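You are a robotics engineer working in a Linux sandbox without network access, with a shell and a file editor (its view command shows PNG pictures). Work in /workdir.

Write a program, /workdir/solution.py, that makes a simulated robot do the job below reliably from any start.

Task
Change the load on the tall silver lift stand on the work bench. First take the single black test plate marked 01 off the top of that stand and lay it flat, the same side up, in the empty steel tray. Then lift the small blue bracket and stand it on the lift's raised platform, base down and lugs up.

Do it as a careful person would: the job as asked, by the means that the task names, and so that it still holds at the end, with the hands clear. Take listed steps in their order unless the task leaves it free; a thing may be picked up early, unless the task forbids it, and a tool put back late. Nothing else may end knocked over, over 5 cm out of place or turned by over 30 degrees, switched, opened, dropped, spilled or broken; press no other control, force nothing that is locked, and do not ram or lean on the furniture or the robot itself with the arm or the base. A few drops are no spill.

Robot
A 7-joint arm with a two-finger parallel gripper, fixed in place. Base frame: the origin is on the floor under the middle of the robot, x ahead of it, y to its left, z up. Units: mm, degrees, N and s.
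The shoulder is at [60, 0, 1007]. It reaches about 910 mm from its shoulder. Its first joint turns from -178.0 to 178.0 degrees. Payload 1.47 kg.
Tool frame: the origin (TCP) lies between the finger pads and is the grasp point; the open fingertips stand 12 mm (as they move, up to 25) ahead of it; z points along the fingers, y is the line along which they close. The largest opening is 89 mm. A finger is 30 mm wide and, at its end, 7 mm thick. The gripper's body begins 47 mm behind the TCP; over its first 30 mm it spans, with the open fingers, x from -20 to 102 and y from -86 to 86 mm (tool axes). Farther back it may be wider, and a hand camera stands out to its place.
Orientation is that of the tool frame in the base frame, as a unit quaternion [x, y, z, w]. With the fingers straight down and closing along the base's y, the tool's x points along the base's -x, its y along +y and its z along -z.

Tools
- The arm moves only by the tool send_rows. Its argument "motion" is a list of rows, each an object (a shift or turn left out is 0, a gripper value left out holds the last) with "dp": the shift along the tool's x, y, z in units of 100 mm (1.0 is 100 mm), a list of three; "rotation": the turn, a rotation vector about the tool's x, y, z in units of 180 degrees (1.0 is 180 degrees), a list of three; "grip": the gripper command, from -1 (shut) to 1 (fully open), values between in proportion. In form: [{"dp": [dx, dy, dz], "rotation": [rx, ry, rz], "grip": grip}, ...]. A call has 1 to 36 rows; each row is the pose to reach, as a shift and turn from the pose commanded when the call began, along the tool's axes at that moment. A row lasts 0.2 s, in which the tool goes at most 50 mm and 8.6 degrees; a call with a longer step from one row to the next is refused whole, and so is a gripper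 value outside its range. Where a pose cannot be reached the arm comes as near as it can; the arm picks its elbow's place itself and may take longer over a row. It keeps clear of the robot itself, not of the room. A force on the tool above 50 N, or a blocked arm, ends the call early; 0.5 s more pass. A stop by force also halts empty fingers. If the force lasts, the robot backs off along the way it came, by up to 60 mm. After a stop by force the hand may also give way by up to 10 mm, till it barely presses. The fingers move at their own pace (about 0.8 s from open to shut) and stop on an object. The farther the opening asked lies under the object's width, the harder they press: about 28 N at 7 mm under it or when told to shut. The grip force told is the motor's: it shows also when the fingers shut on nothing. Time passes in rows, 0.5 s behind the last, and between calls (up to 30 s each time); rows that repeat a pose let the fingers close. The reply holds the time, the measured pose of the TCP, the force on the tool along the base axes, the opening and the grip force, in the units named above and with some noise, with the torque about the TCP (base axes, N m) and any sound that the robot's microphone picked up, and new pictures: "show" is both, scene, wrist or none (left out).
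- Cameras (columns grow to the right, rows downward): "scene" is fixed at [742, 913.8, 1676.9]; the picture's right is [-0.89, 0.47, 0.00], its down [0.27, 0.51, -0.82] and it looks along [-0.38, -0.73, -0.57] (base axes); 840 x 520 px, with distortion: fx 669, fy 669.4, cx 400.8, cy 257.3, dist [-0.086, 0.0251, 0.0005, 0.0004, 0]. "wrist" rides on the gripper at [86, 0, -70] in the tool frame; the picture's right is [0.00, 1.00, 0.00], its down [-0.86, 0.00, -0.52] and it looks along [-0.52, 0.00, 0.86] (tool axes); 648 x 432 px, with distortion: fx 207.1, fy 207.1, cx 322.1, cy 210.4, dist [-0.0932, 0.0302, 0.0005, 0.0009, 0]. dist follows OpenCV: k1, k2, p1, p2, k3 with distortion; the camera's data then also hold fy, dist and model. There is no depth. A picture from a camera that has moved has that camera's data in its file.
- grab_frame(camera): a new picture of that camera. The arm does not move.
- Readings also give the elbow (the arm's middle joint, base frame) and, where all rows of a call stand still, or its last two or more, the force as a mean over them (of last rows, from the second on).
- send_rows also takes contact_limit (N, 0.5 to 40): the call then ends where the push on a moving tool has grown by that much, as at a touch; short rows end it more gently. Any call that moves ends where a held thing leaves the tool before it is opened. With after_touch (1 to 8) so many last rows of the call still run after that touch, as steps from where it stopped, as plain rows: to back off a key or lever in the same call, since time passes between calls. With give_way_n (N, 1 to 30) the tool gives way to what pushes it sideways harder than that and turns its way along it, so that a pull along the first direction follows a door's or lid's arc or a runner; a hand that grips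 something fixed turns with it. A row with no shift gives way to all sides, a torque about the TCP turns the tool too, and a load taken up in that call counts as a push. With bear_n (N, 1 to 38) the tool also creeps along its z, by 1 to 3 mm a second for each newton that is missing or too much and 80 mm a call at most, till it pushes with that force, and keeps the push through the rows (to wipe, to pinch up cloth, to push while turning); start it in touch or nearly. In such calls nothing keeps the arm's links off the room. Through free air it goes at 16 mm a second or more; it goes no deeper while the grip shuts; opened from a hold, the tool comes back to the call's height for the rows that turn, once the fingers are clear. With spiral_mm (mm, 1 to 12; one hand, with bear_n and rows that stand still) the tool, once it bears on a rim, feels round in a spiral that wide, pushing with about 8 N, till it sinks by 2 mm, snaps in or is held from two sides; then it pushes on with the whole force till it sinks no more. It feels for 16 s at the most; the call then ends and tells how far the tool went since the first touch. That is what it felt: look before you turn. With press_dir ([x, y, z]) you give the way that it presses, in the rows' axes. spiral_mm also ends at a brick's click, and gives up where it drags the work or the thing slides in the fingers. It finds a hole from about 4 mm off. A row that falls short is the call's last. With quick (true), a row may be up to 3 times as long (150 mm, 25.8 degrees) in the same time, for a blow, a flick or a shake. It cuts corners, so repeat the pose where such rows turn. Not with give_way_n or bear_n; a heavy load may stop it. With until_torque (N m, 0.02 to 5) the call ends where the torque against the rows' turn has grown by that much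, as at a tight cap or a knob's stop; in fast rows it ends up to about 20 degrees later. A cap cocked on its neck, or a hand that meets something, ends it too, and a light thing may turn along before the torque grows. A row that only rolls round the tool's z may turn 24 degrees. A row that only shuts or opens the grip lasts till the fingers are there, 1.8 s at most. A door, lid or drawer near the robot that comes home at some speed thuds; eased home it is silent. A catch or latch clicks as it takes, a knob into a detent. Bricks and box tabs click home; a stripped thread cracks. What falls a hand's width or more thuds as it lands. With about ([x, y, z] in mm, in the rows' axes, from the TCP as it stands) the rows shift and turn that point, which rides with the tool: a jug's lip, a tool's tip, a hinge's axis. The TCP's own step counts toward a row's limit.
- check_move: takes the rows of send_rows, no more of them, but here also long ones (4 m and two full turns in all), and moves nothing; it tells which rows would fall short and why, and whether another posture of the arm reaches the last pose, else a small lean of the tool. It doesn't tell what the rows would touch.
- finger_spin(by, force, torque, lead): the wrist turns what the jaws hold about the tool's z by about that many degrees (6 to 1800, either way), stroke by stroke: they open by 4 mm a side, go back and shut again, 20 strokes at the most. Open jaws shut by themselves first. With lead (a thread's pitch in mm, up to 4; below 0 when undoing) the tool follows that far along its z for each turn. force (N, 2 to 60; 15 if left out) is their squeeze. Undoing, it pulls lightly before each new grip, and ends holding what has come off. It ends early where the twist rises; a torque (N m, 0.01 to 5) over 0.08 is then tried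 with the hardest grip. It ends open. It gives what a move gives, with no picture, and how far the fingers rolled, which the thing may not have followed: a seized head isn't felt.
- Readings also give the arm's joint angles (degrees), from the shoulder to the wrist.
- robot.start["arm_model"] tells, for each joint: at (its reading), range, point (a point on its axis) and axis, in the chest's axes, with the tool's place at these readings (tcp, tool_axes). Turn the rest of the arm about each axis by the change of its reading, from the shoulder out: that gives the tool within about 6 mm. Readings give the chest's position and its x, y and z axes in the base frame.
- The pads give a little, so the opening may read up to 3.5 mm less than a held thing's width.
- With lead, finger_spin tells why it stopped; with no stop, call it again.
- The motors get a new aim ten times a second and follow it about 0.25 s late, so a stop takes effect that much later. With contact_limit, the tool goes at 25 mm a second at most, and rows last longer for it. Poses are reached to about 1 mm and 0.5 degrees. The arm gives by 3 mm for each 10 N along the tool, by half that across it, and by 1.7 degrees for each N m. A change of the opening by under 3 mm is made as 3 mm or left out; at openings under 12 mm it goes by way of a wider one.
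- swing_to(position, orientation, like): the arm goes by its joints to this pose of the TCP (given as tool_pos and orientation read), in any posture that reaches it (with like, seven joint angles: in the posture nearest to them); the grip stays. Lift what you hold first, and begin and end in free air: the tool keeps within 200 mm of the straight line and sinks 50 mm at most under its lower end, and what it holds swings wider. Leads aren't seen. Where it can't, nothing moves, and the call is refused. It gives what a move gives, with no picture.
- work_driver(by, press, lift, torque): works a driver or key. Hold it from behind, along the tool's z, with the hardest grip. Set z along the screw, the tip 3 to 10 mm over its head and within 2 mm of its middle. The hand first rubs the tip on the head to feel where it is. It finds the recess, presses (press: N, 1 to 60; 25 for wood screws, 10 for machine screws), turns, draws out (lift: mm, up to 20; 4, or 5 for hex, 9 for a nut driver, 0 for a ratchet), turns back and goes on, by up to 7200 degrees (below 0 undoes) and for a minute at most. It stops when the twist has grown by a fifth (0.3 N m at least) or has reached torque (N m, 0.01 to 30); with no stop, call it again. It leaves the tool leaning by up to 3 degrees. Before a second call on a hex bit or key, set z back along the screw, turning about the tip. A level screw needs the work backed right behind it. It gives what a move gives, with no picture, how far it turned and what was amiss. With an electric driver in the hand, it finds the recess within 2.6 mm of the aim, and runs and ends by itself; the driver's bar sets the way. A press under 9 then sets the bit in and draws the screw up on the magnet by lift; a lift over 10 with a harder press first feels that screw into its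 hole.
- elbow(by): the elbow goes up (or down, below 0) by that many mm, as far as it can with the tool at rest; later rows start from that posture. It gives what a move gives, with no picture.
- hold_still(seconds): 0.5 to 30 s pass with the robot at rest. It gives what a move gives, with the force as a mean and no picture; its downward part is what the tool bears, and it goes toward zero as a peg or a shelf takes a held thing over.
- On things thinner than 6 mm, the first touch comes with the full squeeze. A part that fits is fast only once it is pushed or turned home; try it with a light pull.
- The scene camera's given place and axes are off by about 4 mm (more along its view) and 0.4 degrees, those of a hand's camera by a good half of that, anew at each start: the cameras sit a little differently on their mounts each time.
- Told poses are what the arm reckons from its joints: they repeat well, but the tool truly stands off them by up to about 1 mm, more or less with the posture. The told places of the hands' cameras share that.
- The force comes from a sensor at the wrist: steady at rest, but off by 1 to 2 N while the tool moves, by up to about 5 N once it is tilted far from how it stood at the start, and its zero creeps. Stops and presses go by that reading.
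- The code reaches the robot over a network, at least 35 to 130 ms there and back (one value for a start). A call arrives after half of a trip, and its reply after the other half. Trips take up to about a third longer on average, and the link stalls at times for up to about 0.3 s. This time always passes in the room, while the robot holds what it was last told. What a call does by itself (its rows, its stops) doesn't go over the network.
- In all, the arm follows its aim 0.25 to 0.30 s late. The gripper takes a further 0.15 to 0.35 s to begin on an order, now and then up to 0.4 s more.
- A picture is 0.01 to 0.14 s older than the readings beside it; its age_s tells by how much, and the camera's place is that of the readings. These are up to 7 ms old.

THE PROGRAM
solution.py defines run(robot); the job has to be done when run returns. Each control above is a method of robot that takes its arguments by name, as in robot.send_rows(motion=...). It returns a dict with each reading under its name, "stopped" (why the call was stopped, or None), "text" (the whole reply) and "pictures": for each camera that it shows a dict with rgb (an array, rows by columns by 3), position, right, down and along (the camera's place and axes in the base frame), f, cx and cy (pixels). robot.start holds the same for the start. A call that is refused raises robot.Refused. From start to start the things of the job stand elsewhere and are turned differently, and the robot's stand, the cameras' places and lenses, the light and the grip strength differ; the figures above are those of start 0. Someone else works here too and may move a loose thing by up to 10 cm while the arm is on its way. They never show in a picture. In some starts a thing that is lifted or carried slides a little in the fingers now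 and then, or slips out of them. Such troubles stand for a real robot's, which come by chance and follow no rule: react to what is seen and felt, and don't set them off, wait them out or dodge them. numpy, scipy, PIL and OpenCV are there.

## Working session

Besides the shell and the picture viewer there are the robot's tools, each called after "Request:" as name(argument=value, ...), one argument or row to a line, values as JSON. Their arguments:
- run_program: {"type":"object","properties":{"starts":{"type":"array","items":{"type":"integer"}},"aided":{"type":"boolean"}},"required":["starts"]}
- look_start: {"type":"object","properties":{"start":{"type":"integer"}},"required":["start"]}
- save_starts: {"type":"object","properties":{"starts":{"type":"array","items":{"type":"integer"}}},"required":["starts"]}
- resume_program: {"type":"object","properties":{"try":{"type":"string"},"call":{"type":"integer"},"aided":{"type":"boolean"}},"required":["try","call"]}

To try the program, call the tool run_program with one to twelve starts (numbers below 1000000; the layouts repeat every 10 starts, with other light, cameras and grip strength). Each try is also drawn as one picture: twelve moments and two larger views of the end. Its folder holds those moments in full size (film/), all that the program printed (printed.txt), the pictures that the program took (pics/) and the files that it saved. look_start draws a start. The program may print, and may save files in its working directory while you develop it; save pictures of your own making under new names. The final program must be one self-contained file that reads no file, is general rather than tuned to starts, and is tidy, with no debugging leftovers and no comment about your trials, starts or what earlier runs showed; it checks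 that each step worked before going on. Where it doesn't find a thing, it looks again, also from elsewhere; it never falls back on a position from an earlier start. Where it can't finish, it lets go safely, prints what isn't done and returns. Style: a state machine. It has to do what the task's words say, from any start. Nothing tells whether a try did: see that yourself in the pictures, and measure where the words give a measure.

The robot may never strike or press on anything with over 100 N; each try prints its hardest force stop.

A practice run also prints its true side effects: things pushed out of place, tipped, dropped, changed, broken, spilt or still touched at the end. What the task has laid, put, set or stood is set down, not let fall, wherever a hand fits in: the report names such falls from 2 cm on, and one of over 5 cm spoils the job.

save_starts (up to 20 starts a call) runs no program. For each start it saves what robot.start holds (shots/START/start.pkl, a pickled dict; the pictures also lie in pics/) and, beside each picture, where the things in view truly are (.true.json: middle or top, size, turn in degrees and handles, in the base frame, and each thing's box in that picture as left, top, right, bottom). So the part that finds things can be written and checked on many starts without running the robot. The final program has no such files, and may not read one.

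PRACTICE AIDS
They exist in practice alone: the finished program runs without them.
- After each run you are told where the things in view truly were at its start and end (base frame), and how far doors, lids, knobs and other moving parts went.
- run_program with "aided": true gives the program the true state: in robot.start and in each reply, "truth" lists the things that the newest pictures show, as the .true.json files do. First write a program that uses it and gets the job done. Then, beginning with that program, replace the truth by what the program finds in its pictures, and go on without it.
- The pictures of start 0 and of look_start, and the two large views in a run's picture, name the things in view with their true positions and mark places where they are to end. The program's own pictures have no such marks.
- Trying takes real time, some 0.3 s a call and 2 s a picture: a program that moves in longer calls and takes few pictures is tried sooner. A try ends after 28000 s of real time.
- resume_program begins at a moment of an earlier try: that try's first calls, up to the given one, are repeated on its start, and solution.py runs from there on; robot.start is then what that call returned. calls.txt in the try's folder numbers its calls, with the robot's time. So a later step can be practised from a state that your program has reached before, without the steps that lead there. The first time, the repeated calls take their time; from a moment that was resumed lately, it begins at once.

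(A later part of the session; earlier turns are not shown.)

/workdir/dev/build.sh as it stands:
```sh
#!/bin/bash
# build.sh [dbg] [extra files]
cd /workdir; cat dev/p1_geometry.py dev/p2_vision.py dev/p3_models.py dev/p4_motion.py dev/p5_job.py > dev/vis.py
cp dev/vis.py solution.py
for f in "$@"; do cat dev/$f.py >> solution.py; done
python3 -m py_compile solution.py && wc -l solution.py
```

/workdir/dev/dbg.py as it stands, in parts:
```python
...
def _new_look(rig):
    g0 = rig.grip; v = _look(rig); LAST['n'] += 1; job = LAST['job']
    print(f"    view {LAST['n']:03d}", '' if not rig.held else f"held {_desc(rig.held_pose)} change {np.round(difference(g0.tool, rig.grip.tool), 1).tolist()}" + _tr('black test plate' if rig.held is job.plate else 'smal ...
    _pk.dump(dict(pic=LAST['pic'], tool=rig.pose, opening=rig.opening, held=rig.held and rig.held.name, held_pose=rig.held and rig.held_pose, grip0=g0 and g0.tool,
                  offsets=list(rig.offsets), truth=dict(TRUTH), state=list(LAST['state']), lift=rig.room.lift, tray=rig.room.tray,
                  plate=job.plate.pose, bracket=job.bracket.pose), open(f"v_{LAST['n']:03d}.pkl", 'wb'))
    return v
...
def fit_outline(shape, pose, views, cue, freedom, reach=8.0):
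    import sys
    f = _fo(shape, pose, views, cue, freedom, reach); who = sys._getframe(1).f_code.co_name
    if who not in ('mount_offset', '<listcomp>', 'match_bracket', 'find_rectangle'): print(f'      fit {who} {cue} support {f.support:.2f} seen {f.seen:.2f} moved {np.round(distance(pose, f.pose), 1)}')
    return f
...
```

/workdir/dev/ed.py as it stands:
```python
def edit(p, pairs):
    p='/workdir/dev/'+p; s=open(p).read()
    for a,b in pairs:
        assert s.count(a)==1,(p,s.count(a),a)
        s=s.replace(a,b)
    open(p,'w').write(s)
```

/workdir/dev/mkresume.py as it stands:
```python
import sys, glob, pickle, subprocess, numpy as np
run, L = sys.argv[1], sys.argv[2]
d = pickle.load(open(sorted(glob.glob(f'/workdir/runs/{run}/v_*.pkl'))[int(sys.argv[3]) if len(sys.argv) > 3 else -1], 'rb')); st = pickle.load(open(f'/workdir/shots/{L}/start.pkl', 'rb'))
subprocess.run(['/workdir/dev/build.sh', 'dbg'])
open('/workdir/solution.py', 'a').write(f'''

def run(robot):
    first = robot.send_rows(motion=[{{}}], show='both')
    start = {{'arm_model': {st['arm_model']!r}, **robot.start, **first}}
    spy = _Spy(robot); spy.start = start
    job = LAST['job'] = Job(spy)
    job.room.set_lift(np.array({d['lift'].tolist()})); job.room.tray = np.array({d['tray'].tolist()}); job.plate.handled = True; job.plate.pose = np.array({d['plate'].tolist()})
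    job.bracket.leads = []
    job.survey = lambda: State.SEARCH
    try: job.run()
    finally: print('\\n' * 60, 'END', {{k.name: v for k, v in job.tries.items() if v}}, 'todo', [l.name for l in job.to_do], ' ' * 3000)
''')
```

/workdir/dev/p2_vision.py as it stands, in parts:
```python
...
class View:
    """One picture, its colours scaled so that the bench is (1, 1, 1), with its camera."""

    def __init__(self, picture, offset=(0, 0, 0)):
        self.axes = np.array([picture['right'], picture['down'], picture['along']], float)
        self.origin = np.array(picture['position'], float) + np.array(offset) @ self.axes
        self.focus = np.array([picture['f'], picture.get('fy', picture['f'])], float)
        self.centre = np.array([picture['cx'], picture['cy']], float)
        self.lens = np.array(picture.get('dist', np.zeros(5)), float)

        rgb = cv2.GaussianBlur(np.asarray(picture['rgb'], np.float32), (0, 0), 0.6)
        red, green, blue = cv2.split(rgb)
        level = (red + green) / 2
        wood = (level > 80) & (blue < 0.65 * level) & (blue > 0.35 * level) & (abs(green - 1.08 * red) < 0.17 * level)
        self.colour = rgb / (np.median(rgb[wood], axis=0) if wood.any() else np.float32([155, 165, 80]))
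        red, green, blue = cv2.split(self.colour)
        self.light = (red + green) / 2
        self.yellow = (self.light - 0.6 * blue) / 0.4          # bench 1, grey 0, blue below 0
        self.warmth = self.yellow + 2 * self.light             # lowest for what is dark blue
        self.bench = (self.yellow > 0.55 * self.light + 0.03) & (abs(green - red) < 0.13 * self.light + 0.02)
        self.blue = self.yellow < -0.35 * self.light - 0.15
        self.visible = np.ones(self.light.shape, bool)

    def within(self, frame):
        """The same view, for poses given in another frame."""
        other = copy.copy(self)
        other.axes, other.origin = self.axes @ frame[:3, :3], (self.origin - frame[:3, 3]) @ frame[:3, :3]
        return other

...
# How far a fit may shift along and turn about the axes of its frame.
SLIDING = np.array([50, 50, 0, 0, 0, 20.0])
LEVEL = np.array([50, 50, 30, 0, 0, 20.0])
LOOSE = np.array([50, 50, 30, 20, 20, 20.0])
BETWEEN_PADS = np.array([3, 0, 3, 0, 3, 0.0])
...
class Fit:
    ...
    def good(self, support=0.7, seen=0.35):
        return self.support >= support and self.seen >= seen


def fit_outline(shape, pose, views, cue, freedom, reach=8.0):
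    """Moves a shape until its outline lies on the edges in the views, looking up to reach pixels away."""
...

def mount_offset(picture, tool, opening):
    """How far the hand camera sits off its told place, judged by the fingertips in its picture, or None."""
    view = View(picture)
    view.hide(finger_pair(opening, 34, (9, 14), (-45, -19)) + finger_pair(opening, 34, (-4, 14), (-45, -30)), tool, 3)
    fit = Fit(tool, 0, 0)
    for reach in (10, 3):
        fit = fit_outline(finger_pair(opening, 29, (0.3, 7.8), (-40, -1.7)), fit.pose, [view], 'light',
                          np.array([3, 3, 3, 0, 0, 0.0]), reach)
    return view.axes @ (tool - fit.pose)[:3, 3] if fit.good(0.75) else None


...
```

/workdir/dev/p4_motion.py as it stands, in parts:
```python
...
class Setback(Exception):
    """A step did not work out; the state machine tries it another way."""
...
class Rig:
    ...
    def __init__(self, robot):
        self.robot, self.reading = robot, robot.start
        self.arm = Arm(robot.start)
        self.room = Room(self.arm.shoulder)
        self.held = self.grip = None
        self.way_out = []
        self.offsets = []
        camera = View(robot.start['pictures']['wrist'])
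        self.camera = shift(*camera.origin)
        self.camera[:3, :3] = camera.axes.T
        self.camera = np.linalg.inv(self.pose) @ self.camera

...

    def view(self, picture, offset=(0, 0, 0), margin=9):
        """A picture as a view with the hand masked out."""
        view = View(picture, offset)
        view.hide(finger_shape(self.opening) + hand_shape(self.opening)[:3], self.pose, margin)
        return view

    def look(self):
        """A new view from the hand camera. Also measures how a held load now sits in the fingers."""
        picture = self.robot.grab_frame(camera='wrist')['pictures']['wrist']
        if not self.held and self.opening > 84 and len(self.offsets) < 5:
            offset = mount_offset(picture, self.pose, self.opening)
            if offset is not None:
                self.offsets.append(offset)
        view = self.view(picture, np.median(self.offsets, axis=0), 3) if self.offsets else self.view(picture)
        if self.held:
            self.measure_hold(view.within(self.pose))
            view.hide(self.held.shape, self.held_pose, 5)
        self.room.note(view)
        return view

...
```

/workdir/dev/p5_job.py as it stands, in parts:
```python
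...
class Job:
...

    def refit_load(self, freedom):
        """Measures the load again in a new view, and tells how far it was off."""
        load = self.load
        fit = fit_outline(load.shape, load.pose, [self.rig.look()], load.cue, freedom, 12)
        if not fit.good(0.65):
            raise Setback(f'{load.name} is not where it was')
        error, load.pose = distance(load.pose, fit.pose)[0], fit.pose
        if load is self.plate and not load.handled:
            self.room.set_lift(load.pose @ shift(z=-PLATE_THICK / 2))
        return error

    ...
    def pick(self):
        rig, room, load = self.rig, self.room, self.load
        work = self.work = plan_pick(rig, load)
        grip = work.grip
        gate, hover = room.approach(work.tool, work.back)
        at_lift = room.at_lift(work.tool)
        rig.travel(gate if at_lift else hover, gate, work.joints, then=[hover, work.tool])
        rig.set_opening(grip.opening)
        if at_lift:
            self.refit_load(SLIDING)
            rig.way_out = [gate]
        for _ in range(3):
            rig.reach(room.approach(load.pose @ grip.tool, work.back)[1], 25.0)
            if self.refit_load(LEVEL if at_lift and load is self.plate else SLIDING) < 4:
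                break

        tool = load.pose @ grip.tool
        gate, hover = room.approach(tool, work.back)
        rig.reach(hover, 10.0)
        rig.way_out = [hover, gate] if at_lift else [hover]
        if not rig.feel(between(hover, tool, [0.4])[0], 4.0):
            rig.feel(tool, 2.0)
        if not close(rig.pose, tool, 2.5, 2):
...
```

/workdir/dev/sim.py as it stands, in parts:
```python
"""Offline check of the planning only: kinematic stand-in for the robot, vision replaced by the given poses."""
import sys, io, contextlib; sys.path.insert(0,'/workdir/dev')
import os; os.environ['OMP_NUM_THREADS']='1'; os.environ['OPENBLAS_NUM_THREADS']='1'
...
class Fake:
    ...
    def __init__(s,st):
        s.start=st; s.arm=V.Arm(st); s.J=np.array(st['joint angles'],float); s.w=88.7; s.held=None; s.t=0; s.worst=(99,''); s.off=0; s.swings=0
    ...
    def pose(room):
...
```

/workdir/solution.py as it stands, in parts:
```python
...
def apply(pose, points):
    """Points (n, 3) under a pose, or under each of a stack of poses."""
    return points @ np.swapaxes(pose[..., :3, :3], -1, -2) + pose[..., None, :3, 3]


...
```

```bash
cd /workdir/dev; cat > /tmp/e.py <<'E'
import sys; sys.path.insert(0, '/workdir/dev')
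from ed import edit
edit('p2_vision.py', [
("    def __init__(self, picture, offset=(0, 0, 0)):\n", "    def __init__(self, picture):\n"),
("        self.origin = np.array(picture['position'], float) + np.array(offset) @ self.axes\n", "        self.origin = np.array(picture['position'], float)\n"),
("SLIDING = np.array([50, 50, 0, 0, 0, 20.0])\n", "SLIDING = np.array([50, 50, 0, 0, 0, 20.0])\nSLIDING_WITH_PLAY = np.array([50, 50, 1, 0, 0, 20.0])      # bears with a small error in the camera's height\n"),
('''def mount_offset(picture, tool, opening):
    """How far the hand camera sits off its told place, judged by the fingertips in its picture, or None."""''',
'''def camera_mount(picture, tool, opening):
    """Where the hand camera sits in the tool's frame, judged by the fingertips in its picture, or None."""'''),
("    return view.axes @ (tool - fit.pose)[:3, 3] if fit.good(0.75) else None\n", "    return view.within(fit.pose).origin if fit.good(0.75) else None\n"),
])
edit('p4_motion.py', [
("        self.offsets = []\n", "        self.mounts = []               # measured places of the hand camera in the tool's frame\n"),
('''    def view(self, picture, offset=(0, 0, 0), margin=9):
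        """A picture as a view with the hand masked out."""
        view = View(picture, offset)
''', '''    def view(self, picture, margin=9):
        """A picture as a view with the hand masked out."""
        view = View(picture)
'''),
('''        if not self.held and self.opening > 84 and len(self.offsets) < 5:
            offset = mount_offset(picture, self.pose, self.opening)
            if offset is not None:
                self.offsets.append(offset)
        view = self.view(picture, np.median(self.offsets, axis=0), 3) if self.offsets else self.view(picture)
''', '''        if not self.held and self.opening > 84 and len(self.mounts) < 5:
            mount = camera_mount(picture, self.pose, self.opening)
            if mount is not None:
                self.mounts.append(mount)
        if self.mounts:
            picture = {**picture, 'position': np.median(apply(self.pose, np.array(self.mounts)), axis=0)}
        view = self.view(picture, 3 if self.mounts else 9)
'''),
])
edit('p5_job.py', [
('''    def refit_load(self, freedom):
        """Measures the load again in a new view, and tells how far it was off."""
        load = self.load
        fit = fit_outline(load.shape, load.pose, [self.rig.look()], load.cue, freedom, 12)
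        if not fit.good(0.65):
            raise Setback(f'{load.name} is not where it was')
''', '''    def refit_load(self, with_height=False):
        """Measures the load again in a new view, and tells how far it was off."""
        load, view = self.load, self.rig.look()
        fit = fit_outline(load.shape, load.pose, [view], load.cue, LEVEL if with_height else SLIDING_WITH_PLAY, 12)
        if not fit.good(0.65):
            raise Setback(f'{load.name} is not where it was')
        if not with_height:
            fit.pose[2, 3] = load.pose[2, 3]
'''),
("            self.refit_load(SLIDING)\n", "            self.refit_load()\n"),
("            if self.refit_load(LEVEL if at_lift and load is self.plate else SLIDING) < 4:\n", "            if self.refit_load(with_height=at_lift and load is self.plate) < 4:\n"),
])
edit('dbg.py', [("offsets=list(rig.offsets)", "mounts=list(rig.mounts)"), ("'mount_offset'", "'camera_mount'")])
E
python3 /tmp/e.py; cp final_v5.py vis5.py; cd ..; python3 dev/mkresume.py 060_start178 178; sed -i 's/    job.bracket.leads = \[\]/    job.bracket.leads = []; job.to_do.pop(0); job.plate.set_down = True; job.bracket.handled = True; Job.TRIES[State.PICK] = 8/' solution.py; tail -14 solution.py | cut -c1-200; sed -n 84,106p runs/058_start178/calls.txt; grep -n "look\|view" dev/sim.py | head -20
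```

```text
1766 solution.py
    try: job.run()
    finally: print('\n' * 60, 'END', {k.name: v for k, v in job.tries.items() if v}, 'todo', [l.name for l in job.to_do], ' ' * 3000)


def run(robot):
    first = robot.send_rows(motion=[{}], show='both')
    start = {'arm_model': {'at': [76.32, -17.98, -31.67, 61.62, -12.9, 133.21, -143.04], 'range': [[-175.0, 175.0], [-116.0, 118.0], [-175.0, 175.0], [-3.0, 181.0], [-175.0, 175.0], [-95.0, 178.0], [-
    spy = _Spy(robot); spy.start = start
    job = LAST['job'] = Job(spy)
    job.room.set_lift(np.array([[0.7082459447267241, -0.7059657794667885, 0.0, 595.567071765168], [0.7059657794667885, 0.7082459447267241, 0.0, 515.2152114180087], [0.0, 0.0, 1.0, 1210.9252227430495],
    job.bracket.leads = []; job.to_do.pop(0); job.plate.set_down = True; job.bracket.handled = True; Job.TRIES[State.PICK] = 8
    job.survey = lambda: State.SEARCH
    try: job.run()
    finally: print('\n' * 60, 'END', {k.name: v for k, v in job.tries.items() if v}, 'todo', [l.name for l in job.to_do], ' ' * 3000)
84 124.7 s check_move
85 127.6 s send_rows
86 127.6 s grab_frame
87 128.0 s check_move
88 128.1 s check_move
89 128.1 s check_move
90 129.9 s send_rows
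91 133.1 s send_rows
92 133.1 s grab_frame
93 134.7 s check_move
94 136.6 s send_rows
95 138.3 s swing_to
96 139.8 s swing_to
97 141.4 s swing_to
98 143.0 s swing_to
99 144.5 s swing_to
100 145.8 s swing_to
101 145.9 s check_move
102 147.9 s send_rows
103 149.4 s send_rows
104 149.5 s grab_frame
105 149.9 s check_move
106 156.6 s send_rows
68:import types; V.Rig.look=lambda s:types.SimpleNamespace(origin=(s.pose@s.camera)[:3,3]); V.shows_mark=lambda *a:True
72:    vs=[load_view(p,V) for p in sorted(glob.glob(f'/workdir/runs/{RUNS[L]}/v_*.pkl'))[:8]]
83:        W[name]=pose; job.load.handled=True; job.load.leads=[pose[:3,3]]; state=V.State.INSPECT; job.reviewed=True
84:        job.review=lambda:V.State.DONE
```

Request:
resume_program(
  try="058_start178",
  call=104,
  aided=true,
)

```text
start 178: the program ran to its end; ended at 238 s after 69 calls; force stops 0; side effects: none; picture: runs/061_start178/film.png
truly, at the start (base frame, mm): black test plate middle [597.0, 514.0, 1216.0], turned -43.0 degrees; parts tray top [204.0, 421.0, 903.0], turned 170.0 degrees; small blue bracket middle [321.0, 270.0, 919.0], turned -34.0 degrees; lift platen top top [597.0, 514.0, 1213.0], turned -45.0 degrees
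truly, at the end (base frame, mm): black test plate middle [203.0, 419.0, 906.0], turned -100.0 degrees; parts tray top [204.0, 421.0, 903.0], turned 170.0 degrees; small blue bracket middle [594.0, 514.0, 1232.0], turned 135.0 degrees; lift platen top top [597.0, 514.0, 1213.0], turned -45.0 degrees; lift platen middle [597.0, 514.0, 1181.0], slid to 99.9 (shut 0.0, open 100.0)
truly, parts that move: lift platen slides from 0 (shut) to 100 (open) mm: 100 at the start, 99.9 to 100 on the way, 99.9 at the end; lift lever turns from -25 (shut) to 25 (open) degrees: 25 at the start, 25 to 25 on the way, 25 at the end; pusher slides from 0 (shut) to 112 (open) mm: 0 at the start, 0 to 0 on the way, 0 at the end; stacker lever turns from -25 (shut) to 25 (open) degrees: -25 at the start, -25 to -25 on the way, -25 at the end; air start button slides from 0 (shut) to 3 (open) mm: -0 at the start, -0 to -0 on the way, -0 at the end; air vent button slides from 0 (shut) to 3 (open) mm: -0 at the start, -0 to -0 on the way, -0 at the end
```

```bash
cd /workdir; grep -v '^    send_\|^    swing\|^$\|genexpr' runs/061_start178/printed.txt | cut -c1-200 | head -90
```

```text
>> search
    view 001 
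    view 002 
      fit refit_tray yellow support 1.00 seen 1.00 moved [4.9 0.6]
   tray [199.8 424.  900. ] yaw 170.1 slope 0.0  TRUE [204.0, 421.0, 903.0] 170.0 tilt None None lift [ 595.6  515.2 1210.9] yaw 44.9 slope 0.0
>> inspect
    view 003 
    view 004 
      match_bracket 0.82 [582.5 461.9 914. ] yaw -52.2 slope 90.0
<< inspect cpu 1.9 the blue bracket [582.5 461.9 914. ] yaw -52.2 slope 90.0 TRUE [571.0, 450.0, 914.0] -52.0 tilt 90 [900.0, 928.0]
>> pick
   PLAN pick az -142 tilt -35 width 32 at [ 0.  20.1 40.1] cost 7.48 J [  80.   21.  -61.   80. -150.  -56.  -21.]
    view 005 
      fit refit_load warmth support 0.98 seen 1.00 moved [5.3 0.7]
<< refit_load cpu 0.1 the blue bracket [586.8 462.2 914. ] yaw -52.9 slope 90.0 TRUE [571.0, 450.0, 914.0] -52.0 tilt 90 [900.0, 928.0]
    view 006 
      fit refit_load warmth support 0.98 seen 1.00 moved [2.8 0. ]
<< refit_load cpu 0.1 the blue bracket [586.7 461.9 914. ] yaw -52.9 slope 90.0 TRUE [571.0, 450.0, 914.0] -52.0 tilt 90 [900.0, 928.0]
      fit measure_hold warmth support 0.91 seen 0.44 moved [3.  2.6]
      fit measure_hold warmth support 0.91 seen 0.44 moved [12.3  2.4]
      fit measure_hold warmth support 0.23 seen 0.80 moved [4.5 2. ]
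    view 007 held [585.4 459.9 980.5] yaw -52.9 slope 92.6 change [[-3.3, 0.0, 1.7], [-0.0, 2.6, 0.0]] TRUE [571.0, 450.0, 979.0] -52.0 tilt 90 [965.0, 993.0]
<< pick cpu 1.2 the blue bracket [586.7 461.9 914. ] yaw -52.9 slope 90.0 TRUE [571.0, 450.0, 979.0] -52.0 tilt 90 [965.0, 993.0]
>> carry
   PLAN place final True [ 581.   500.9 1248. ] az 45 tilt 58 cost 0.71 J [ 52. -10.  -8. 104.  -0.  28.  -1.]
    REFUSED swing_to it found no way there; nothing moved
      fit measure_hold warmth support 0.95 seen 0.51 moved [ 8.5 10.2]
      fit measure_hold warmth support 0.96 seen 0.44 moved [7.5 8. ]
      fit measure_hold warmth support 0.93 seen 0.34 moved [9.4 4.4]
    view 008 held [ 511.5  431.5 1247.4] yaw 134.7 slope 10.0 change [[9.0, -0.0, -4.0], [-0.0, -10.2, 0.0]] TRUE [509.0, 428.0, 1270.0] 135.0 tilt 4 [1250.0, 1290.0]
      fit refit_platform colour support 0.99 seen 1.00 moved [1.1 0.1]
   tray [199.8 424.  900. ] yaw 170.1 slope 0.0  TRUE [204.0, 421.0, 903.0] 170.0 tilt None None lift [ 595.5  515.4 1212. ] yaw 45.0 slope 0.0
<< carry cpu 0.8 the blue bracket [586.7 461.9 914. ] yaw -52.9 slope 90.0 TRUE [594.0, 515.0, 1269.0] 135.0 tilt 5 [1248.0, 1289.0]
>> lower
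<< lower cpu 0.0 the blue bracket [ 595.5  515.4 1212. ] yaw 135.0 slope 0.0 TRUE [594.0, 514.0, 1232.0] 135.0 tilt 0 [1213.0, 1251.0]
>> check
    view 009 
    view 010 
      fit check warmth support 0.98 seen 1.00 moved [3.5 0.1]
<< check cpu 0.2 the blue bracket [ 592.3  514.3 1212.2] yaw 134.9 slope 0.0 TRUE [594.0, 514.0, 1232.0] 135.0 tilt 0 [1213.0, 1251.0]
>> review
    view 011 
    view 012 
      fit refit_tray yellow support 0.99 seen 1.00 moved [0.4 0. ]
   tray [199.5 423.6 900. ] yaw 170.1 slope 0.0  TRUE [204.0, 421.0, 903.0] 170.0 tilt None None lift [ 595.5  515.4 1212. ] yaw 45.0 slope 0.0
      fit review colour support 1.00 seen 1.00 moved [5.1 0.5]
      fit review warmth support 1.00 seen 0.84 moved [1.  0.3]
<< review cpu 0.3 the blue bracket [ 592.3  514.3 1212.2] yaw 134.9 slope 0.0 TRUE [594.0, 514.0, 1232.0] 135.0 tilt 0 [1213.0, 1251.0]
 END {'SURVEY': 1, 'SEARCH': 1, 'INSPECT': 1, 'PICK': 1, 'CARRY': 1, 'LOWER': 1, 'CHECK': 1, 'REVIEW': 1} todo []                                                                                       
```

View /workdir/runs/061_start178/film.png

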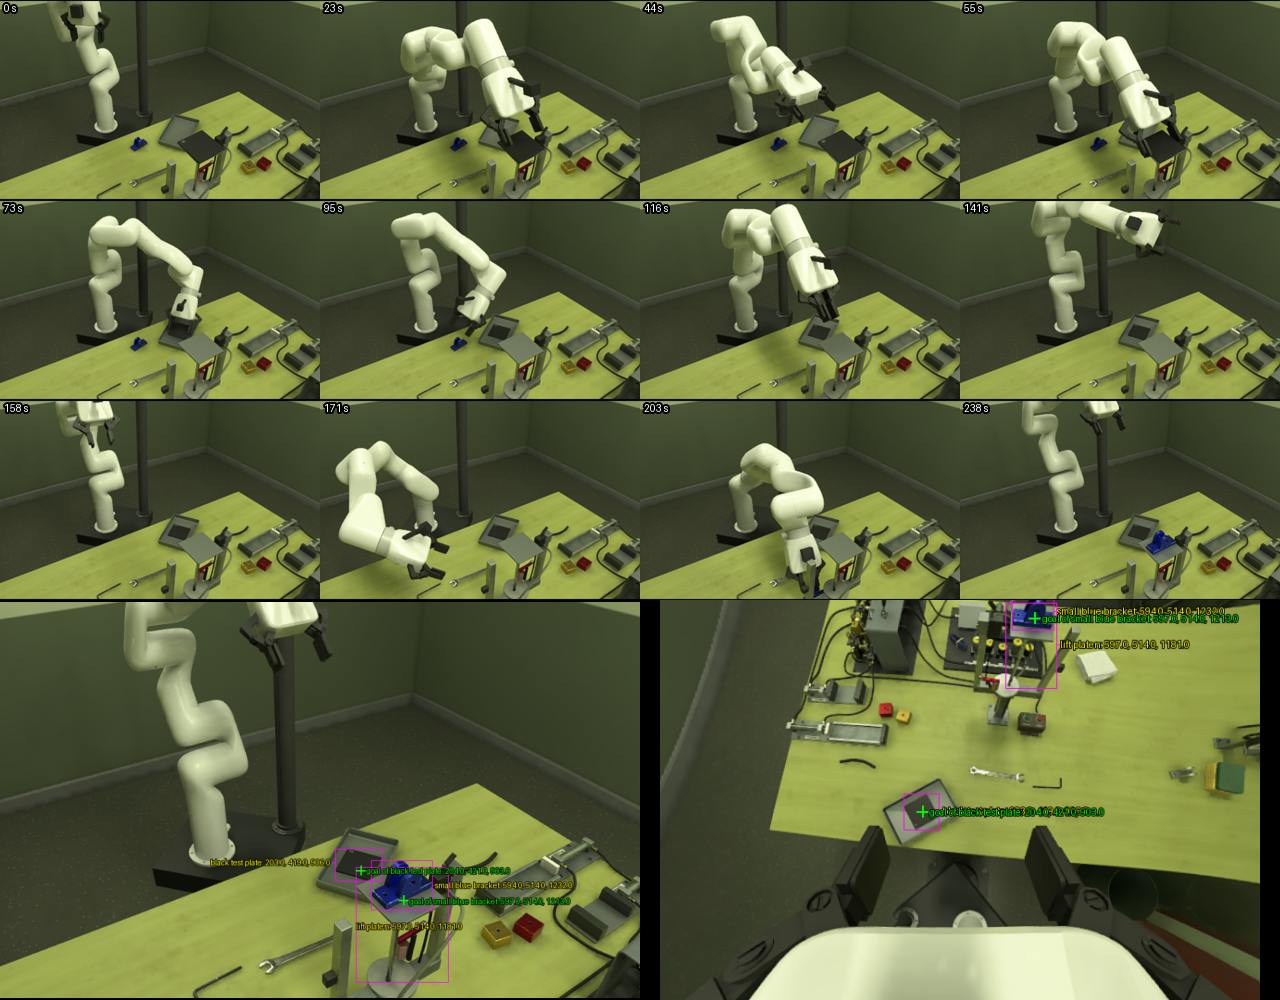

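```bash
cd /workdir; dev/build.sh; awk 'length > 120' solution.py; grep -n -i "truth\|pickle\|open(\|offset\b\|TODO\|debug" solution.py | head -20; python3 -m pyflakes solution.py 2>&1 | head; cp solution.py dev/final_v6.py; diff dev/final_v5.py dev/final_v6.py
```

```text
1695 solution.py
279:        """Offset and strength of the best edge along each normal; strength -1 where the place is hidden."""
1462:        planes = [shift(z=offset) @ top for offset in (-10, 0, 10)]
python3.13: No module named pyflakes
189c189
<     def __init__(self, picture, offset=(0, 0, 0)):
---
>     def __init__(self, picture):
191c191
<         self.origin = np.array(picture['position'], float) + np.array(offset) @ self.axes
---
>         self.origin = np.array(picture['position'], float)
307a308
> SLIDING_WITH_PLAY = np.array([50, 50, 1, 0, 0, 20.0])      # bears with a small error in the camera's height
351,352c352,353
< def mount_offset(picture, tool, opening):
<     """How far the hand camera sits off its told place, judged by the fingertips in its picture, or None."""
---
> def camera_mount(picture, tool, opening):
>     """Where the hand camera sits in the tool's frame, judged by the fingertips in its picture, or None."""
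359c360
<     return view.axes @ (tool - fit.pose)[:3, 3] if fit.good(0.75) else None
---
>     return view.within(fit.pose).origin if fit.good(0.75) else None
922c923
<         self.offsets = []
---
>         self.mounts = []               # measured places of the hand camera in the tool's frame
1008c1009
<     def view(self, picture, offset=(0, 0, 0), margin=9):
---
>     def view(self, picture, margin=9):
1010c1011
<         view = View(picture, offset)
---
>         view = View(picture)
1017,1021c1018,1024
<         if not self.held and self.opening > 84 and len(self.offsets) < 5:
<             offset = mount_offset(picture, self.pose, self.opening)
<             if offset is not None:
<                 self.offsets.append(offset)
<         view = self.view(picture, np.median(self.offsets, axis=0), 3) if self.offsets else self.view(picture)
---
>         if not self.held and self.opening > 84 and len(self.mounts) < 5:
>             mount = camera_mount(picture, self.pose, self.opening)
>             if mount is not None:
>                 self.mounts.append(mount)
>         if self.mounts:
>             picture = {**picture, 'position': np.median(apply(self.pose, np.array(self.mounts)), axis=0)}
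>         view = self.view(picture, 3 if self.mounts else 9)
1440c1443
<     def refit_load(self, freedom):
---
>     def refit_load(self, with_height=False):
1442,1443c1445,1446
<         load = self.load
<         fit = fit_outline(load.shape, load.pose, [self.rig.look()], load.cue, freedom, 12)
---
>         load, view = self.load, self.rig.look()
>         fit = fit_outline(load.shape, load.pose, [view], load.cue, LEVEL if with_height else SLIDING_WITH_PLAY, 12)
1445a1449,1450
>         if not with_height:
>             fit.pose[2, 3] = load.pose[2, 3]
1513c1518
<             self.refit_load(SLIDING)
---
>             self.refit_load()
1517c1522
<             if self.refit_load(LEVEL if at_lift and load is self.plate else SLIDING) < 4:
---
>             if self.refit_load(with_height=at_lift and load is self.plate) < 4:
```

Request:
run_program(
  starts=[180,181,182,183,184,185,186,187,188,189,190,191],
)

```text
start 180: the program ran to its end; ended at 112 s after 67 calls; force stops 0; side effects: none; picture: runs/062_start180/film.png
truly, at the start (base frame, mm): black test plate middle [597.0, 514.0, 1216.0], turned -43.0 degrees; parts tray top [333.0, 363.0, 903.0], turned -64.0 degrees; small blue bracket middle [533.0, 88.0, 919.0], turned 169.0 degrees; lift platen top top [597.0, 514.0, 1213.0], turned -45.0 degrees
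truly, at the end (base frame, mm): black test plate middle [332.0, 364.0, 906.0], turned -65.0 degrees; parts tray top [333.0, 363.0, 903.0], turned -64.0 degrees; small blue bracket middle [597.0, 515.0, 1232.0], turned -135.0 degrees; lift platen top top [597.0, 514.0, 1213.0], turned -45.0 degrees; lift platen middle [597.0, 514.0, 1181.0], slid to 99.8 (shut 0.0, open 100.0)
truly, parts that move: lift platen slides from 0 (shut) to 100 (open) mm: 100 at the start, 99.8 to 100 on the way, 99.8 at the end; air start button slides from 0 (shut) to 3 (open) mm: -0 at the start, -0 to -0 on the way, -0 at the end; air vent button slides from 0 (shut) to 3 (open) mm: -0 at the start, -0 to -0 on the way, -0 at the end; lift lever turns from -25 (shut) to 25 (open) degrees: 25 at the start, 25 to 25 on the way, 25 at the end

start 181: the program ran to its end; ended at 127 s after 81 calls; force stops 0; side effects: none; picture: runs/062_start181/film.png
truly, at the start (base frame, mm): black test plate middle [561.0, 408.0, 1216.0], turned -43.0 degrees; parts tray top [214.0, 302.0, 903.0], turned 30.0 degrees; small blue bracket middle [332.0, 133.0, 919.0], turned 26.0 degrees; lift platen top top [561.0, 408.0, 1213.0], turned -45.0 degrees; steel parts tray middle [214.0, 302.0, 911.0], turned 30.0 degrees
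truly, at the end (base frame, mm): black test plate middle [215.0, 301.0, 906.0], turned 29.0 degrees; parts tray top [214.0, 302.0, 903.0], turned 30.0 degrees; small blue bracket middle [560.0, 407.0, 1232.0], turned 45.0 degrees; lift platen top top [561.0, 408.0, 1213.0], turned -45.0 degrees; lift platen middle [561.0, 408.0, 1181.0], slid to 99.5 (shut 0.0, open 100.0)
truly, parts that move: lift platen slides from 0 (shut) to 100 (open) mm: 100 at the start, 99.5 to 100 on the way, 99.5 at the end; air start button slides from 0 (shut) to 3 (open) mm: -0 at the start, -0 to -0 on the way, -0 at the end; air vent button slides from 0 (shut) to 3 (open) mm: -0 at the start, -0 to -0 on the way, -0 at the end; lift lever turns from -25 (shut) to 25 (open) degrees: 25 at the start, 25 to 25 on the way, 25 at the end

start 182: the program ran to its end; ended at 145 s after 94 calls; force stops 0; side effects: none; picture: runs/062_start182/film.png
truly, at the start (base frame, mm): black test plate middle [526.0, 443.0, 1216.0], turned -43.0 degrees; parts tray top [327.0, 314.0, 903.0], turned 141.0 degrees; small blue bracket middle [407.0, 91.0, 919.0], turned 141.0 degrees; lift platen top top [526.0, 443.0, 1213.0], turned -45.0 degrees
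truly, at the end (base frame, mm): black test plate middle [326.0, 313.0, 906.0], turned -39.0 degrees; parts tray top [327.0, 314.0, 903.0], turned 141.0 degrees; small blue bracket middle [526.0, 444.0, 1232.0], turned -135.0 degrees; lift platen top top [526.0, 443.0, 1213.0], turned -45.0 degrees; lift platen middle [526.0, 443.0, 1181.0], slid to 99.7 (shut 0.0, open 100.0)
truly, parts that move: lift platen slides from 0 (shut) to 100 (open) mm: 100 at the start, 99.7 to 100 on the way, 99.7 at the end; air start button slides from 0 (shut) to 3 (open) mm: -0 at the start, -0 to -0 on the way, -0 at the end; air vent button slides from 0 (shut) to 3 (open) mm: -0 at the start, -0 to -0 on the way, -0 at the end; lift lever turns from -25 (shut) to 25 (open) degrees: 25 at the start, 25 to 25 on the way, 25 at the end
PICK: the fingers did not close on the blue bracket

start 183: the program ran to its end; ended at 174 s after 108 calls; force stops 0; side effects: none; picture: runs/062_start183/film.png
truly, at the start (base frame, mm): black test plate middle [491.0, 478.0, 1216.0], turned -43.0 degrees; parts tray top [254.0, 459.0, 903.0], turned 58.0 degrees; small blue bracket middle [394.0, 180.0, 919.0], turned 42.0 degrees; lift platen top top [491.0, 478.0, 1213.0], turned -45.0 degrees
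truly, at the end (base frame, mm): black test plate middle [252.0, 459.0, 906.0], turned 58.0 degrees; parts tray top [254.0, 459.0, 903.0], turned 58.0 degrees; small blue bracket middle [491.0, 478.0, 1232.0], turned 45.0 degrees; lift platen top top [491.0, 478.0, 1213.0], turned -45.0 degrees; lift platen middle [491.0, 478.0, 1181.0], slid to 99.7 (shut 0.0, open 100.0)
truly, parts that move: lift platen slides from 0 (shut) to 100 (open) mm: 100 at the start, 99.7 to 100 on the way, 99.7 at the end; air start button slides from 0 (shut) to 3 (open) mm: -0 at the start, -0 to -0 on the way, -0 at the end; air vent button slides from 0 (shut) to 3 (open) mm: -0 at the start, -0 to -0 on the way, -0 at the end; lift lever turns from -25 (shut) to 25 (open) degrees: 25 at the start, 25 to 25 on the way, 25 at the end; pusher slides from 0 (shut) to 112 (open) mm: 0 at the start, 0 to 0 on the way, 0 at the end
PICK: the test plate left the fingers
PICK: the blue bracket left the fingers

start 184: the program ran to its end; ended at 115 s after 70 calls; force stops 0; side effects: none; picture: runs/062_start184/film.png
truly, at the start (base frame, mm): black test plate middle [561.0, 478.0, 1216.0], turned -43.0 degrees; parts tray top [406.0, 450.0, 903.0], turned 123.0 degrees; small blue bracket middle [573.0, -15.0, 919.0], turned 7.0 degrees; lift platen top top [561.0, 478.0, 1213.0], turned -45.0 degrees
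truly, at the end (base frame, mm): black test plate middle [405.0, 449.0, 906.0], turned -57.0 degrees; parts tray top [406.0, 450.0, 903.0], turned 123.0 degrees; small blue bracket middle [561.0, 479.0, 1232.0], turned 45.0 degrees; lift platen top top [561.0, 478.0, 1213.0], turned -45.0 degrees; lift platen middle [561.0, 478.0, 1181.0], slid to 99.9 (shut 0.0, open 100.0)
truly, parts that move: lift platen slides from 0 (shut) to 100 (open) mm: 100 at the start, 99.9 to 100 on the way, 99.9 at the end; air start button slides from 0 (shut) to 3 (open) mm: -0 at the start, -0 to -0 on the way, -0 at the end; air vent button slides from 0 (shut) to 3 (open) mm: -0 at the start, -0 to -0 on the way, -0 at the end; lift lever turns from -25 (shut) to 25 (open) degrees: 25 at the start, 25 to 25 on the way, 25 at the end

start 185: the program ran to its end; ended at 140 s after 90 calls; force stops 0; side effects: none; picture: runs/062_start185/film.png
truly, at the start (base frame, mm): black test plate middle [561.0, 478.0, 1216.0], turned -43.0 degrees; parts tray top [330.0, 381.0, 903.0], turned -133.0 degrees; small blue bracket middle [532.0, 77.0, 919.0], turned -17.0 degrees; lift platen top top [561.0, 478.0, 1213.0], turned -45.0 degrees; lift platen middle [561.0, 478.0, 1181.0], slid to 100.0 (shut 0.0, open 100.0)
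truly, at the end (base frame, mm): black test plate middle [330.0, 381.0, 906.0], turned -43.0 degrees; parts tray top [330.0, 381.0, 903.0], turned -133.0 degrees; small blue bracket middle [561.0, 479.0, 1232.0], turned 45.0 degrees; lift platen top top [561.0, 478.0, 1213.0], turned -45.0 degrees; lift platen middle [561.0, 478.0, 1181.0], slid to 99.6 (shut 0.0, open 100.0)
truly, parts that move: lift platen slides from 0 (shut) to 100 (open) mm: 100 at the start, 99.6 to 100 on the way, 99.6 at the end; air start button slides from 0 (shut) to 3 (open) mm: -0 at the start, -0 to -0 on the way, -0 at the end; air vent button slides from 0 (shut) to 3 (open) mm: -0 at the start, -0 to -0 on the way, -0 at the end; lift lever turns from -25 (shut) to 25 (open) degrees: 25 at the start, 25 to 25 on the way, 25 at the end
CARRY: the blue bracket left the fingers

start 186: the program ran to its end; ended at 517 s after 356 calls; force stops 0; side effects: none; picture: runs/062_start186/film.png
truly, at the start (base frame, mm): black test plate middle [526.0, 443.0, 1216.0], turned -43.0 degrees; parts tray top [175.0, 377.0, 903.0], turned 137.0 degrees; small blue bracket middle [245.0, 234.0, 919.0], turned -140.0 degrees; lift platen top top [526.0, 443.0, 1213.0], turned -45.0 degrees; lift platen middle [526.0, 443.0, 1181.0], slid to 100.0 (shut 0.0, open 100.0); steel parts tray middle [175.0, 377.0, 911.0], turned 137.0 degrees
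truly, at the end (base frame, mm): black test plate middle [174.0, 378.0, 906.0], turned -43.0 degrees; parts tray top [175.0, 377.0, 903.0], turned 137.0 degrees; small blue bracket middle [526.0, 444.0, 1232.0], turned 45.0 degrees; lift platen top top [526.0, 443.0, 1213.0], turned -45.0 degrees; lift platen middle [526.0, 443.0, 1181.0], slid to 99.8 (shut 0.0, open 100.0)
truly, parts that move: lift platen slides from 0 (shut) to 100 (open) mm: 100 at the start, 99.8 to 100 on the way, 99.8 at the end; air start button slides from 0 (shut) to 3 (open) mm: -0 at the start, -0 to -0 on the way, -0 at the end; air vent button slides from 0 (shut) to 3 (open) mm: -0 at the start, -0 to -0 on the way, -0 at the end; lift lever turns from -25 (shut) to 25 (open) degrees: 25 at the start, 25 to 25 on the way, 25 at the end; pusher slides from 0 (shut) to 112 (open) mm: 0 at the start, 0 to 0 on the way, 0 at the end
PICK: the blue bracket is not where it was
PICK: the blue bracket left the fingers
CARRY: the blue bracket left the fingers
PICK: the blue bracket left the fingers
CARRY: the blue bracket left the fingers
PICK: the fingers met something on their way to the blue bracket
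PICK: the blue bracket left the fingers
PICK: the blue bracket left the fingers
CARRY: the blue bracket left the fingers

start 187: the program ran to its end; ended at 147 s after 91 calls; force stops 0; side effects: none; picture: runs/062_start187/film.png
truly, at the start (base frame, mm): black test plate middle [491.0, 478.0, 1216.0], turned -43.0 degrees; parts tray top [290.0, 266.0, 903.0], turned 53.0 degrees; small blue bracket middle [472.0, -52.0, 919.0], turned -61.0 degrees; lift platen top top [491.0, 478.0, 1213.0], turned -45.0 degrees
truly, at the end (base frame, mm): black test plate middle [290.0, 268.0, 906.0], turned -127.0 degrees; parts tray top [290.0, 266.0, 903.0], turned 53.0 degrees; small blue bracket middle [490.0, 478.0, 1232.0], turned 45.0 degrees; lift platen top top [491.0, 478.0, 1213.0], turned -45.0 degrees; lift platen middle [491.0, 478.0, 1181.0], slid to 99.9 (shut 0.0, open 100.0)
truly, parts that move: lift platen slides from 0 (shut) to 100 (open) mm: 100 at the start, 99.8 to 100 on the way, 99.9 at the end; air start button slides from 0 (shut) to 3 (open) mm: -0 at the start, -0 to -0 on the way, -0 at the end; air vent button slides from 0 (shut) to 3 (open) mm: -0 at the start, -0 to -0 on the way, -0 at the end; lift lever turns from -25 (shut) to 25 (open) degrees: 25 at the start, 25 to 25 on the way, 25 at the end
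PICK: the test plate left the fingers

start 188: the program ran to its end; ended at 116 s after 72 calls; force stops 0; side effects: none; picture: runs/062_start188/film.png
truly, at the start (base frame, mm): black test plate middle [597.0, 514.0, 1216.0], turned -43.0 degrees; parts tray top [204.0, 421.0, 903.0], turned 170.0 degrees; small blue bracket middle [321.0, 270.0, 919.0], turned -34.0 degrees; lift platen top top [597.0, 514.0, 1213.0], turned -45.0 degrees
truly, at the end (base frame, mm): black test plate middle [203.0, 416.0, 906.0], turned -10.0 degrees; parts tray top [204.0, 421.0, 903.0], turned 170.0 degrees; small blue bracket middle [597.0, 516.0, 1232.0], turned -135.0 degrees; lift platen top top [597.0, 514.0, 1213.0], turned -45.0 degrees; lift platen middle [597.0, 514.0, 1181.0], slid to 99.6 (shut 0.0, open 100.0)
truly, parts that move: lift platen slides from 0 (shut) to 100 (open) mm: 100 at the start, 99.6 to 100 on the way, 99.6 at the end; air start button slides from 0 (shut) to 3 (open) mm: -0 at the start, -0 to -0 on the way, -0 at the end; air vent button slides from 0 (shut) to 3 (open) mm: -0 at the start, -0 to -0 on the way, -0 at the end; lift lever turns from -25 (shut) to 25 (open) degrees: 25 at the start, 25 to 25 on the way, 25 at the end; pusher slides from 0 (shut) to 112 (open) mm: 0 at the start, 0 to 0 on the way, 0 at the end

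start 189: the program ran to its end; ended at 145 s after 88 calls; force stops 0; side effects: none; picture: runs/062_start189/film.png
truly, at the start (base frame, mm): black test plate middle [561.0, 407.0, 1216.0], turned -43.0 degrees; parts tray top [313.0, 359.0, 903.0], turned -125.0 degrees; small blue bracket middle [354.0, 35.0, 919.0], turned -57.0 degrees; lift platen top top [561.0, 407.0, 1213.0], turned -45.0 degrees
truly, at the end (base frame, mm): black test plate middle [311.0, 357.0, 906.0], turned 55.0 degrees; parts tray top [313.0, 359.0, 903.0], turned -125.0 degrees; small blue bracket middle [562.0, 409.0, 1232.0], turned 45.0 degrees; lift platen top top [561.0, 407.0, 1213.0], turned -45.0 degrees; lift platen middle [561.0, 407.0, 1181.0], slid to 99.9 (shut 0.0, open 100.0)
truly, parts that move: lift platen slides from 0 (shut) to 100 (open) mm: 100 at the start, 99.8 to 100 on the way, 99.9 at the end; air start button slides from 0 (shut) to 3 (open) mm: -0 at the start, -0 to -0 on the way, -0 at the end; air vent button slides from 0 (shut) to 3 (open) mm: -0 at the start, -0 to -0 on the way, -0 at the end; lift lever turns from -25 (shut) to 25 (open) degrees: 25 at the start, 25 to 25 on the way, 25 at the end; pusher slides from 0 (shut) to 112 (open) mm: 0 at the start, 0 to 0 on the way, 0 at the end
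PICK: the test plate left the fingers

start 190: the program ran to its end; ended at 112 s after 75 calls; force stops 0; side effects: none; picture: runs/062_start190/film.png
truly, at the start (base frame, mm): black test plate middle [597.0, 514.0, 1216.0], turned -43.0 degrees; parts tray top [333.0, 363.0, 903.0], turned -64.0 degrees; small blue bracket middle [533.0, 88.0, 919.0], turned 169.0 degrees; lift platen top top [597.0, 514.0, 1213.0], turned -45.0 degrees
truly, at the end (base frame, mm): black test plate middle [332.0, 364.0, 906.0], turned -65.0 degrees; parts tray top [333.0, 363.0, 903.0], turned -64.0 degrees; small blue bracket middle [598.0, 515.0, 1232.0], turned -135.0 degrees; lift platen top top [597.0, 514.0, 1213.0], turned -45.0 degrees; lift platen middle [597.0, 514.0, 1181.0], slid to 99.8 (shut 0.0, open 100.0)
truly, parts that move: lift platen slides from 0 (shut) to 100 (open) mm: 100 at the start, 99.8 to 100 on the way, 99.8 at the end; air start button slides from 0 (shut) to 3 (open) mm: -0 at the start, -0 to -0 on the way, -0 at the end; air vent button slides from 0 (shut) to 3 (open) mm: -0 at the start, -0 to -0 on the way, -0 at the end; lift lever turns from -25 (shut) to 25 (open) degrees: 25 at the start, 25 to 25 on the way, 25 at the end

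start 191: the program ran to its end; ended at 122 s after 85 calls; force stops 0; side effects: none; picture: runs/062_start191/film.png
truly, at the start (base frame, mm): black test plate middle [561.0, 408.0, 1216.0], turned -43.0 degrees; parts tray top [214.0, 302.0, 903.0], turned 30.0 degrees; small blue bracket middle [332.0, 133.0, 919.0], turned 26.0 degrees; lift platen top top [561.0, 408.0, 1213.0], turned -45.0 degrees; lift platen middle [561.0, 408.0, 1181.0], slid to 100.0 (shut 0.0, open 100.0)
truly, at the end (base frame, mm): black test plate middle [214.0, 301.0, 906.0], turned 30.0 degrees; parts tray top [214.0, 302.0, 903.0], turned 30.0 degrees; small blue bracket middle [561.0, 410.0, 1232.0], turned 45.0 degrees; lift platen top top [561.0, 408.0, 1213.0], turned -45.0 degrees; lift platen middle [561.0, 408.0, 1181.0], slid to 99.7 (shut 0.0, open 100.0)
truly, parts that move: lift platen slides from 0 (shut) to 100 (open) mm: 100 at the start, 99.7 to 100 on the way, 99.7 at the end; air start button slides from 0 (shut) to 3 (open) mm: -0 at the start, -0 to -0 on the way, -0 at the end; air vent button slides from 0 (shut) to 3 (open) mm: -0 at the start, -0 to -0 on the way, -0 at the end; lift lever turns from -25 (shut) to 25 (open) degrees: 25 at the start, 25 to 25 on the way, 25 at the end
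```

```bash
cd /workdir; cat dev/endcheck.py; python3 dev/endcheck.py 062 /tmp/e.png '{"180":[[332,364,908],[597,515,1232]],"181":[[215,301,908],[560,407,1232]],"182":[[326,313,908],[526,444,1232]],"183":[[252,459,908],[491,478,1232]],"184":[[405,449,908],[561,479,1232]],"185":[[330,381,908],[561,479,1232]],"186":[[174,378,908],[526,444,1232]],"187":[[290,268,908],[490,478,1232]],"188":[[203,416,908],[597,516,1232]],"189":[[311,357,908],[562,409,1232]],"190":[[332,364,908],[598,515,1232]],"191":[[214,301,908],[561,410,1232]]}'
```

```text
import sys, glob, json, re
import numpy as np, cv2
sys.path.insert(0, '/workdir/dev')
import vis
run, out = sys.argv[1], sys.argv[2]
ends = json.loads(sys.argv[3])
rows = []
for s, (plate, bracket) in ends.items():
    files = sorted(glob.glob(f'/workdir/runs/{run}_start{s}/pics/*_wrist.json'))
    views = []
    for f in files:
        d = json.load(open(f)); d['rgb'] = cv2.imread(f[:-5] + '.png')[..., ::-1]
        views.append((f, d, vis.View(d)))
    def crop(d, v, p, r):
        loc = v.local(np.array([p], float))[0]
        u = v.project(np.array([p], float))[0]
        h = r * v.focus[0] / loc[2]
        M = np.float32([[h / 100, 0, u[0] - h], [0, h / 100, u[1] - h]])
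        return cv2.warpAffine(np.ascontiguousarray(d['rgb'][..., ::-1]), M, (200, 200), flags=cv2.WARP_INVERSE_MAP | cv2.INTER_CUBIC)
    near = [(f, d, v) for f, d, v in views if np.linalg.norm(v.origin - plate) < 260 and abs(v.local(np.array([plate], float))[0][:2]).max() < 90]
    a = crop(*near[-1][1:], plate, 75)
    b = crop(*views[-3][1:], bracket, 70)
    cv2.putText(a, s, (3, 15), 0, 0.55, (0, 255, 255), 1)
    rows.append(np.vstack([a, b]))
while len(rows) % 5: rows.append(np.zeros_like(rows[0]))
cv2.imwrite(out, np.vstack([np.hstack(rows[i:i + 5]) for i in range(0, len(rows), 5)]))
```

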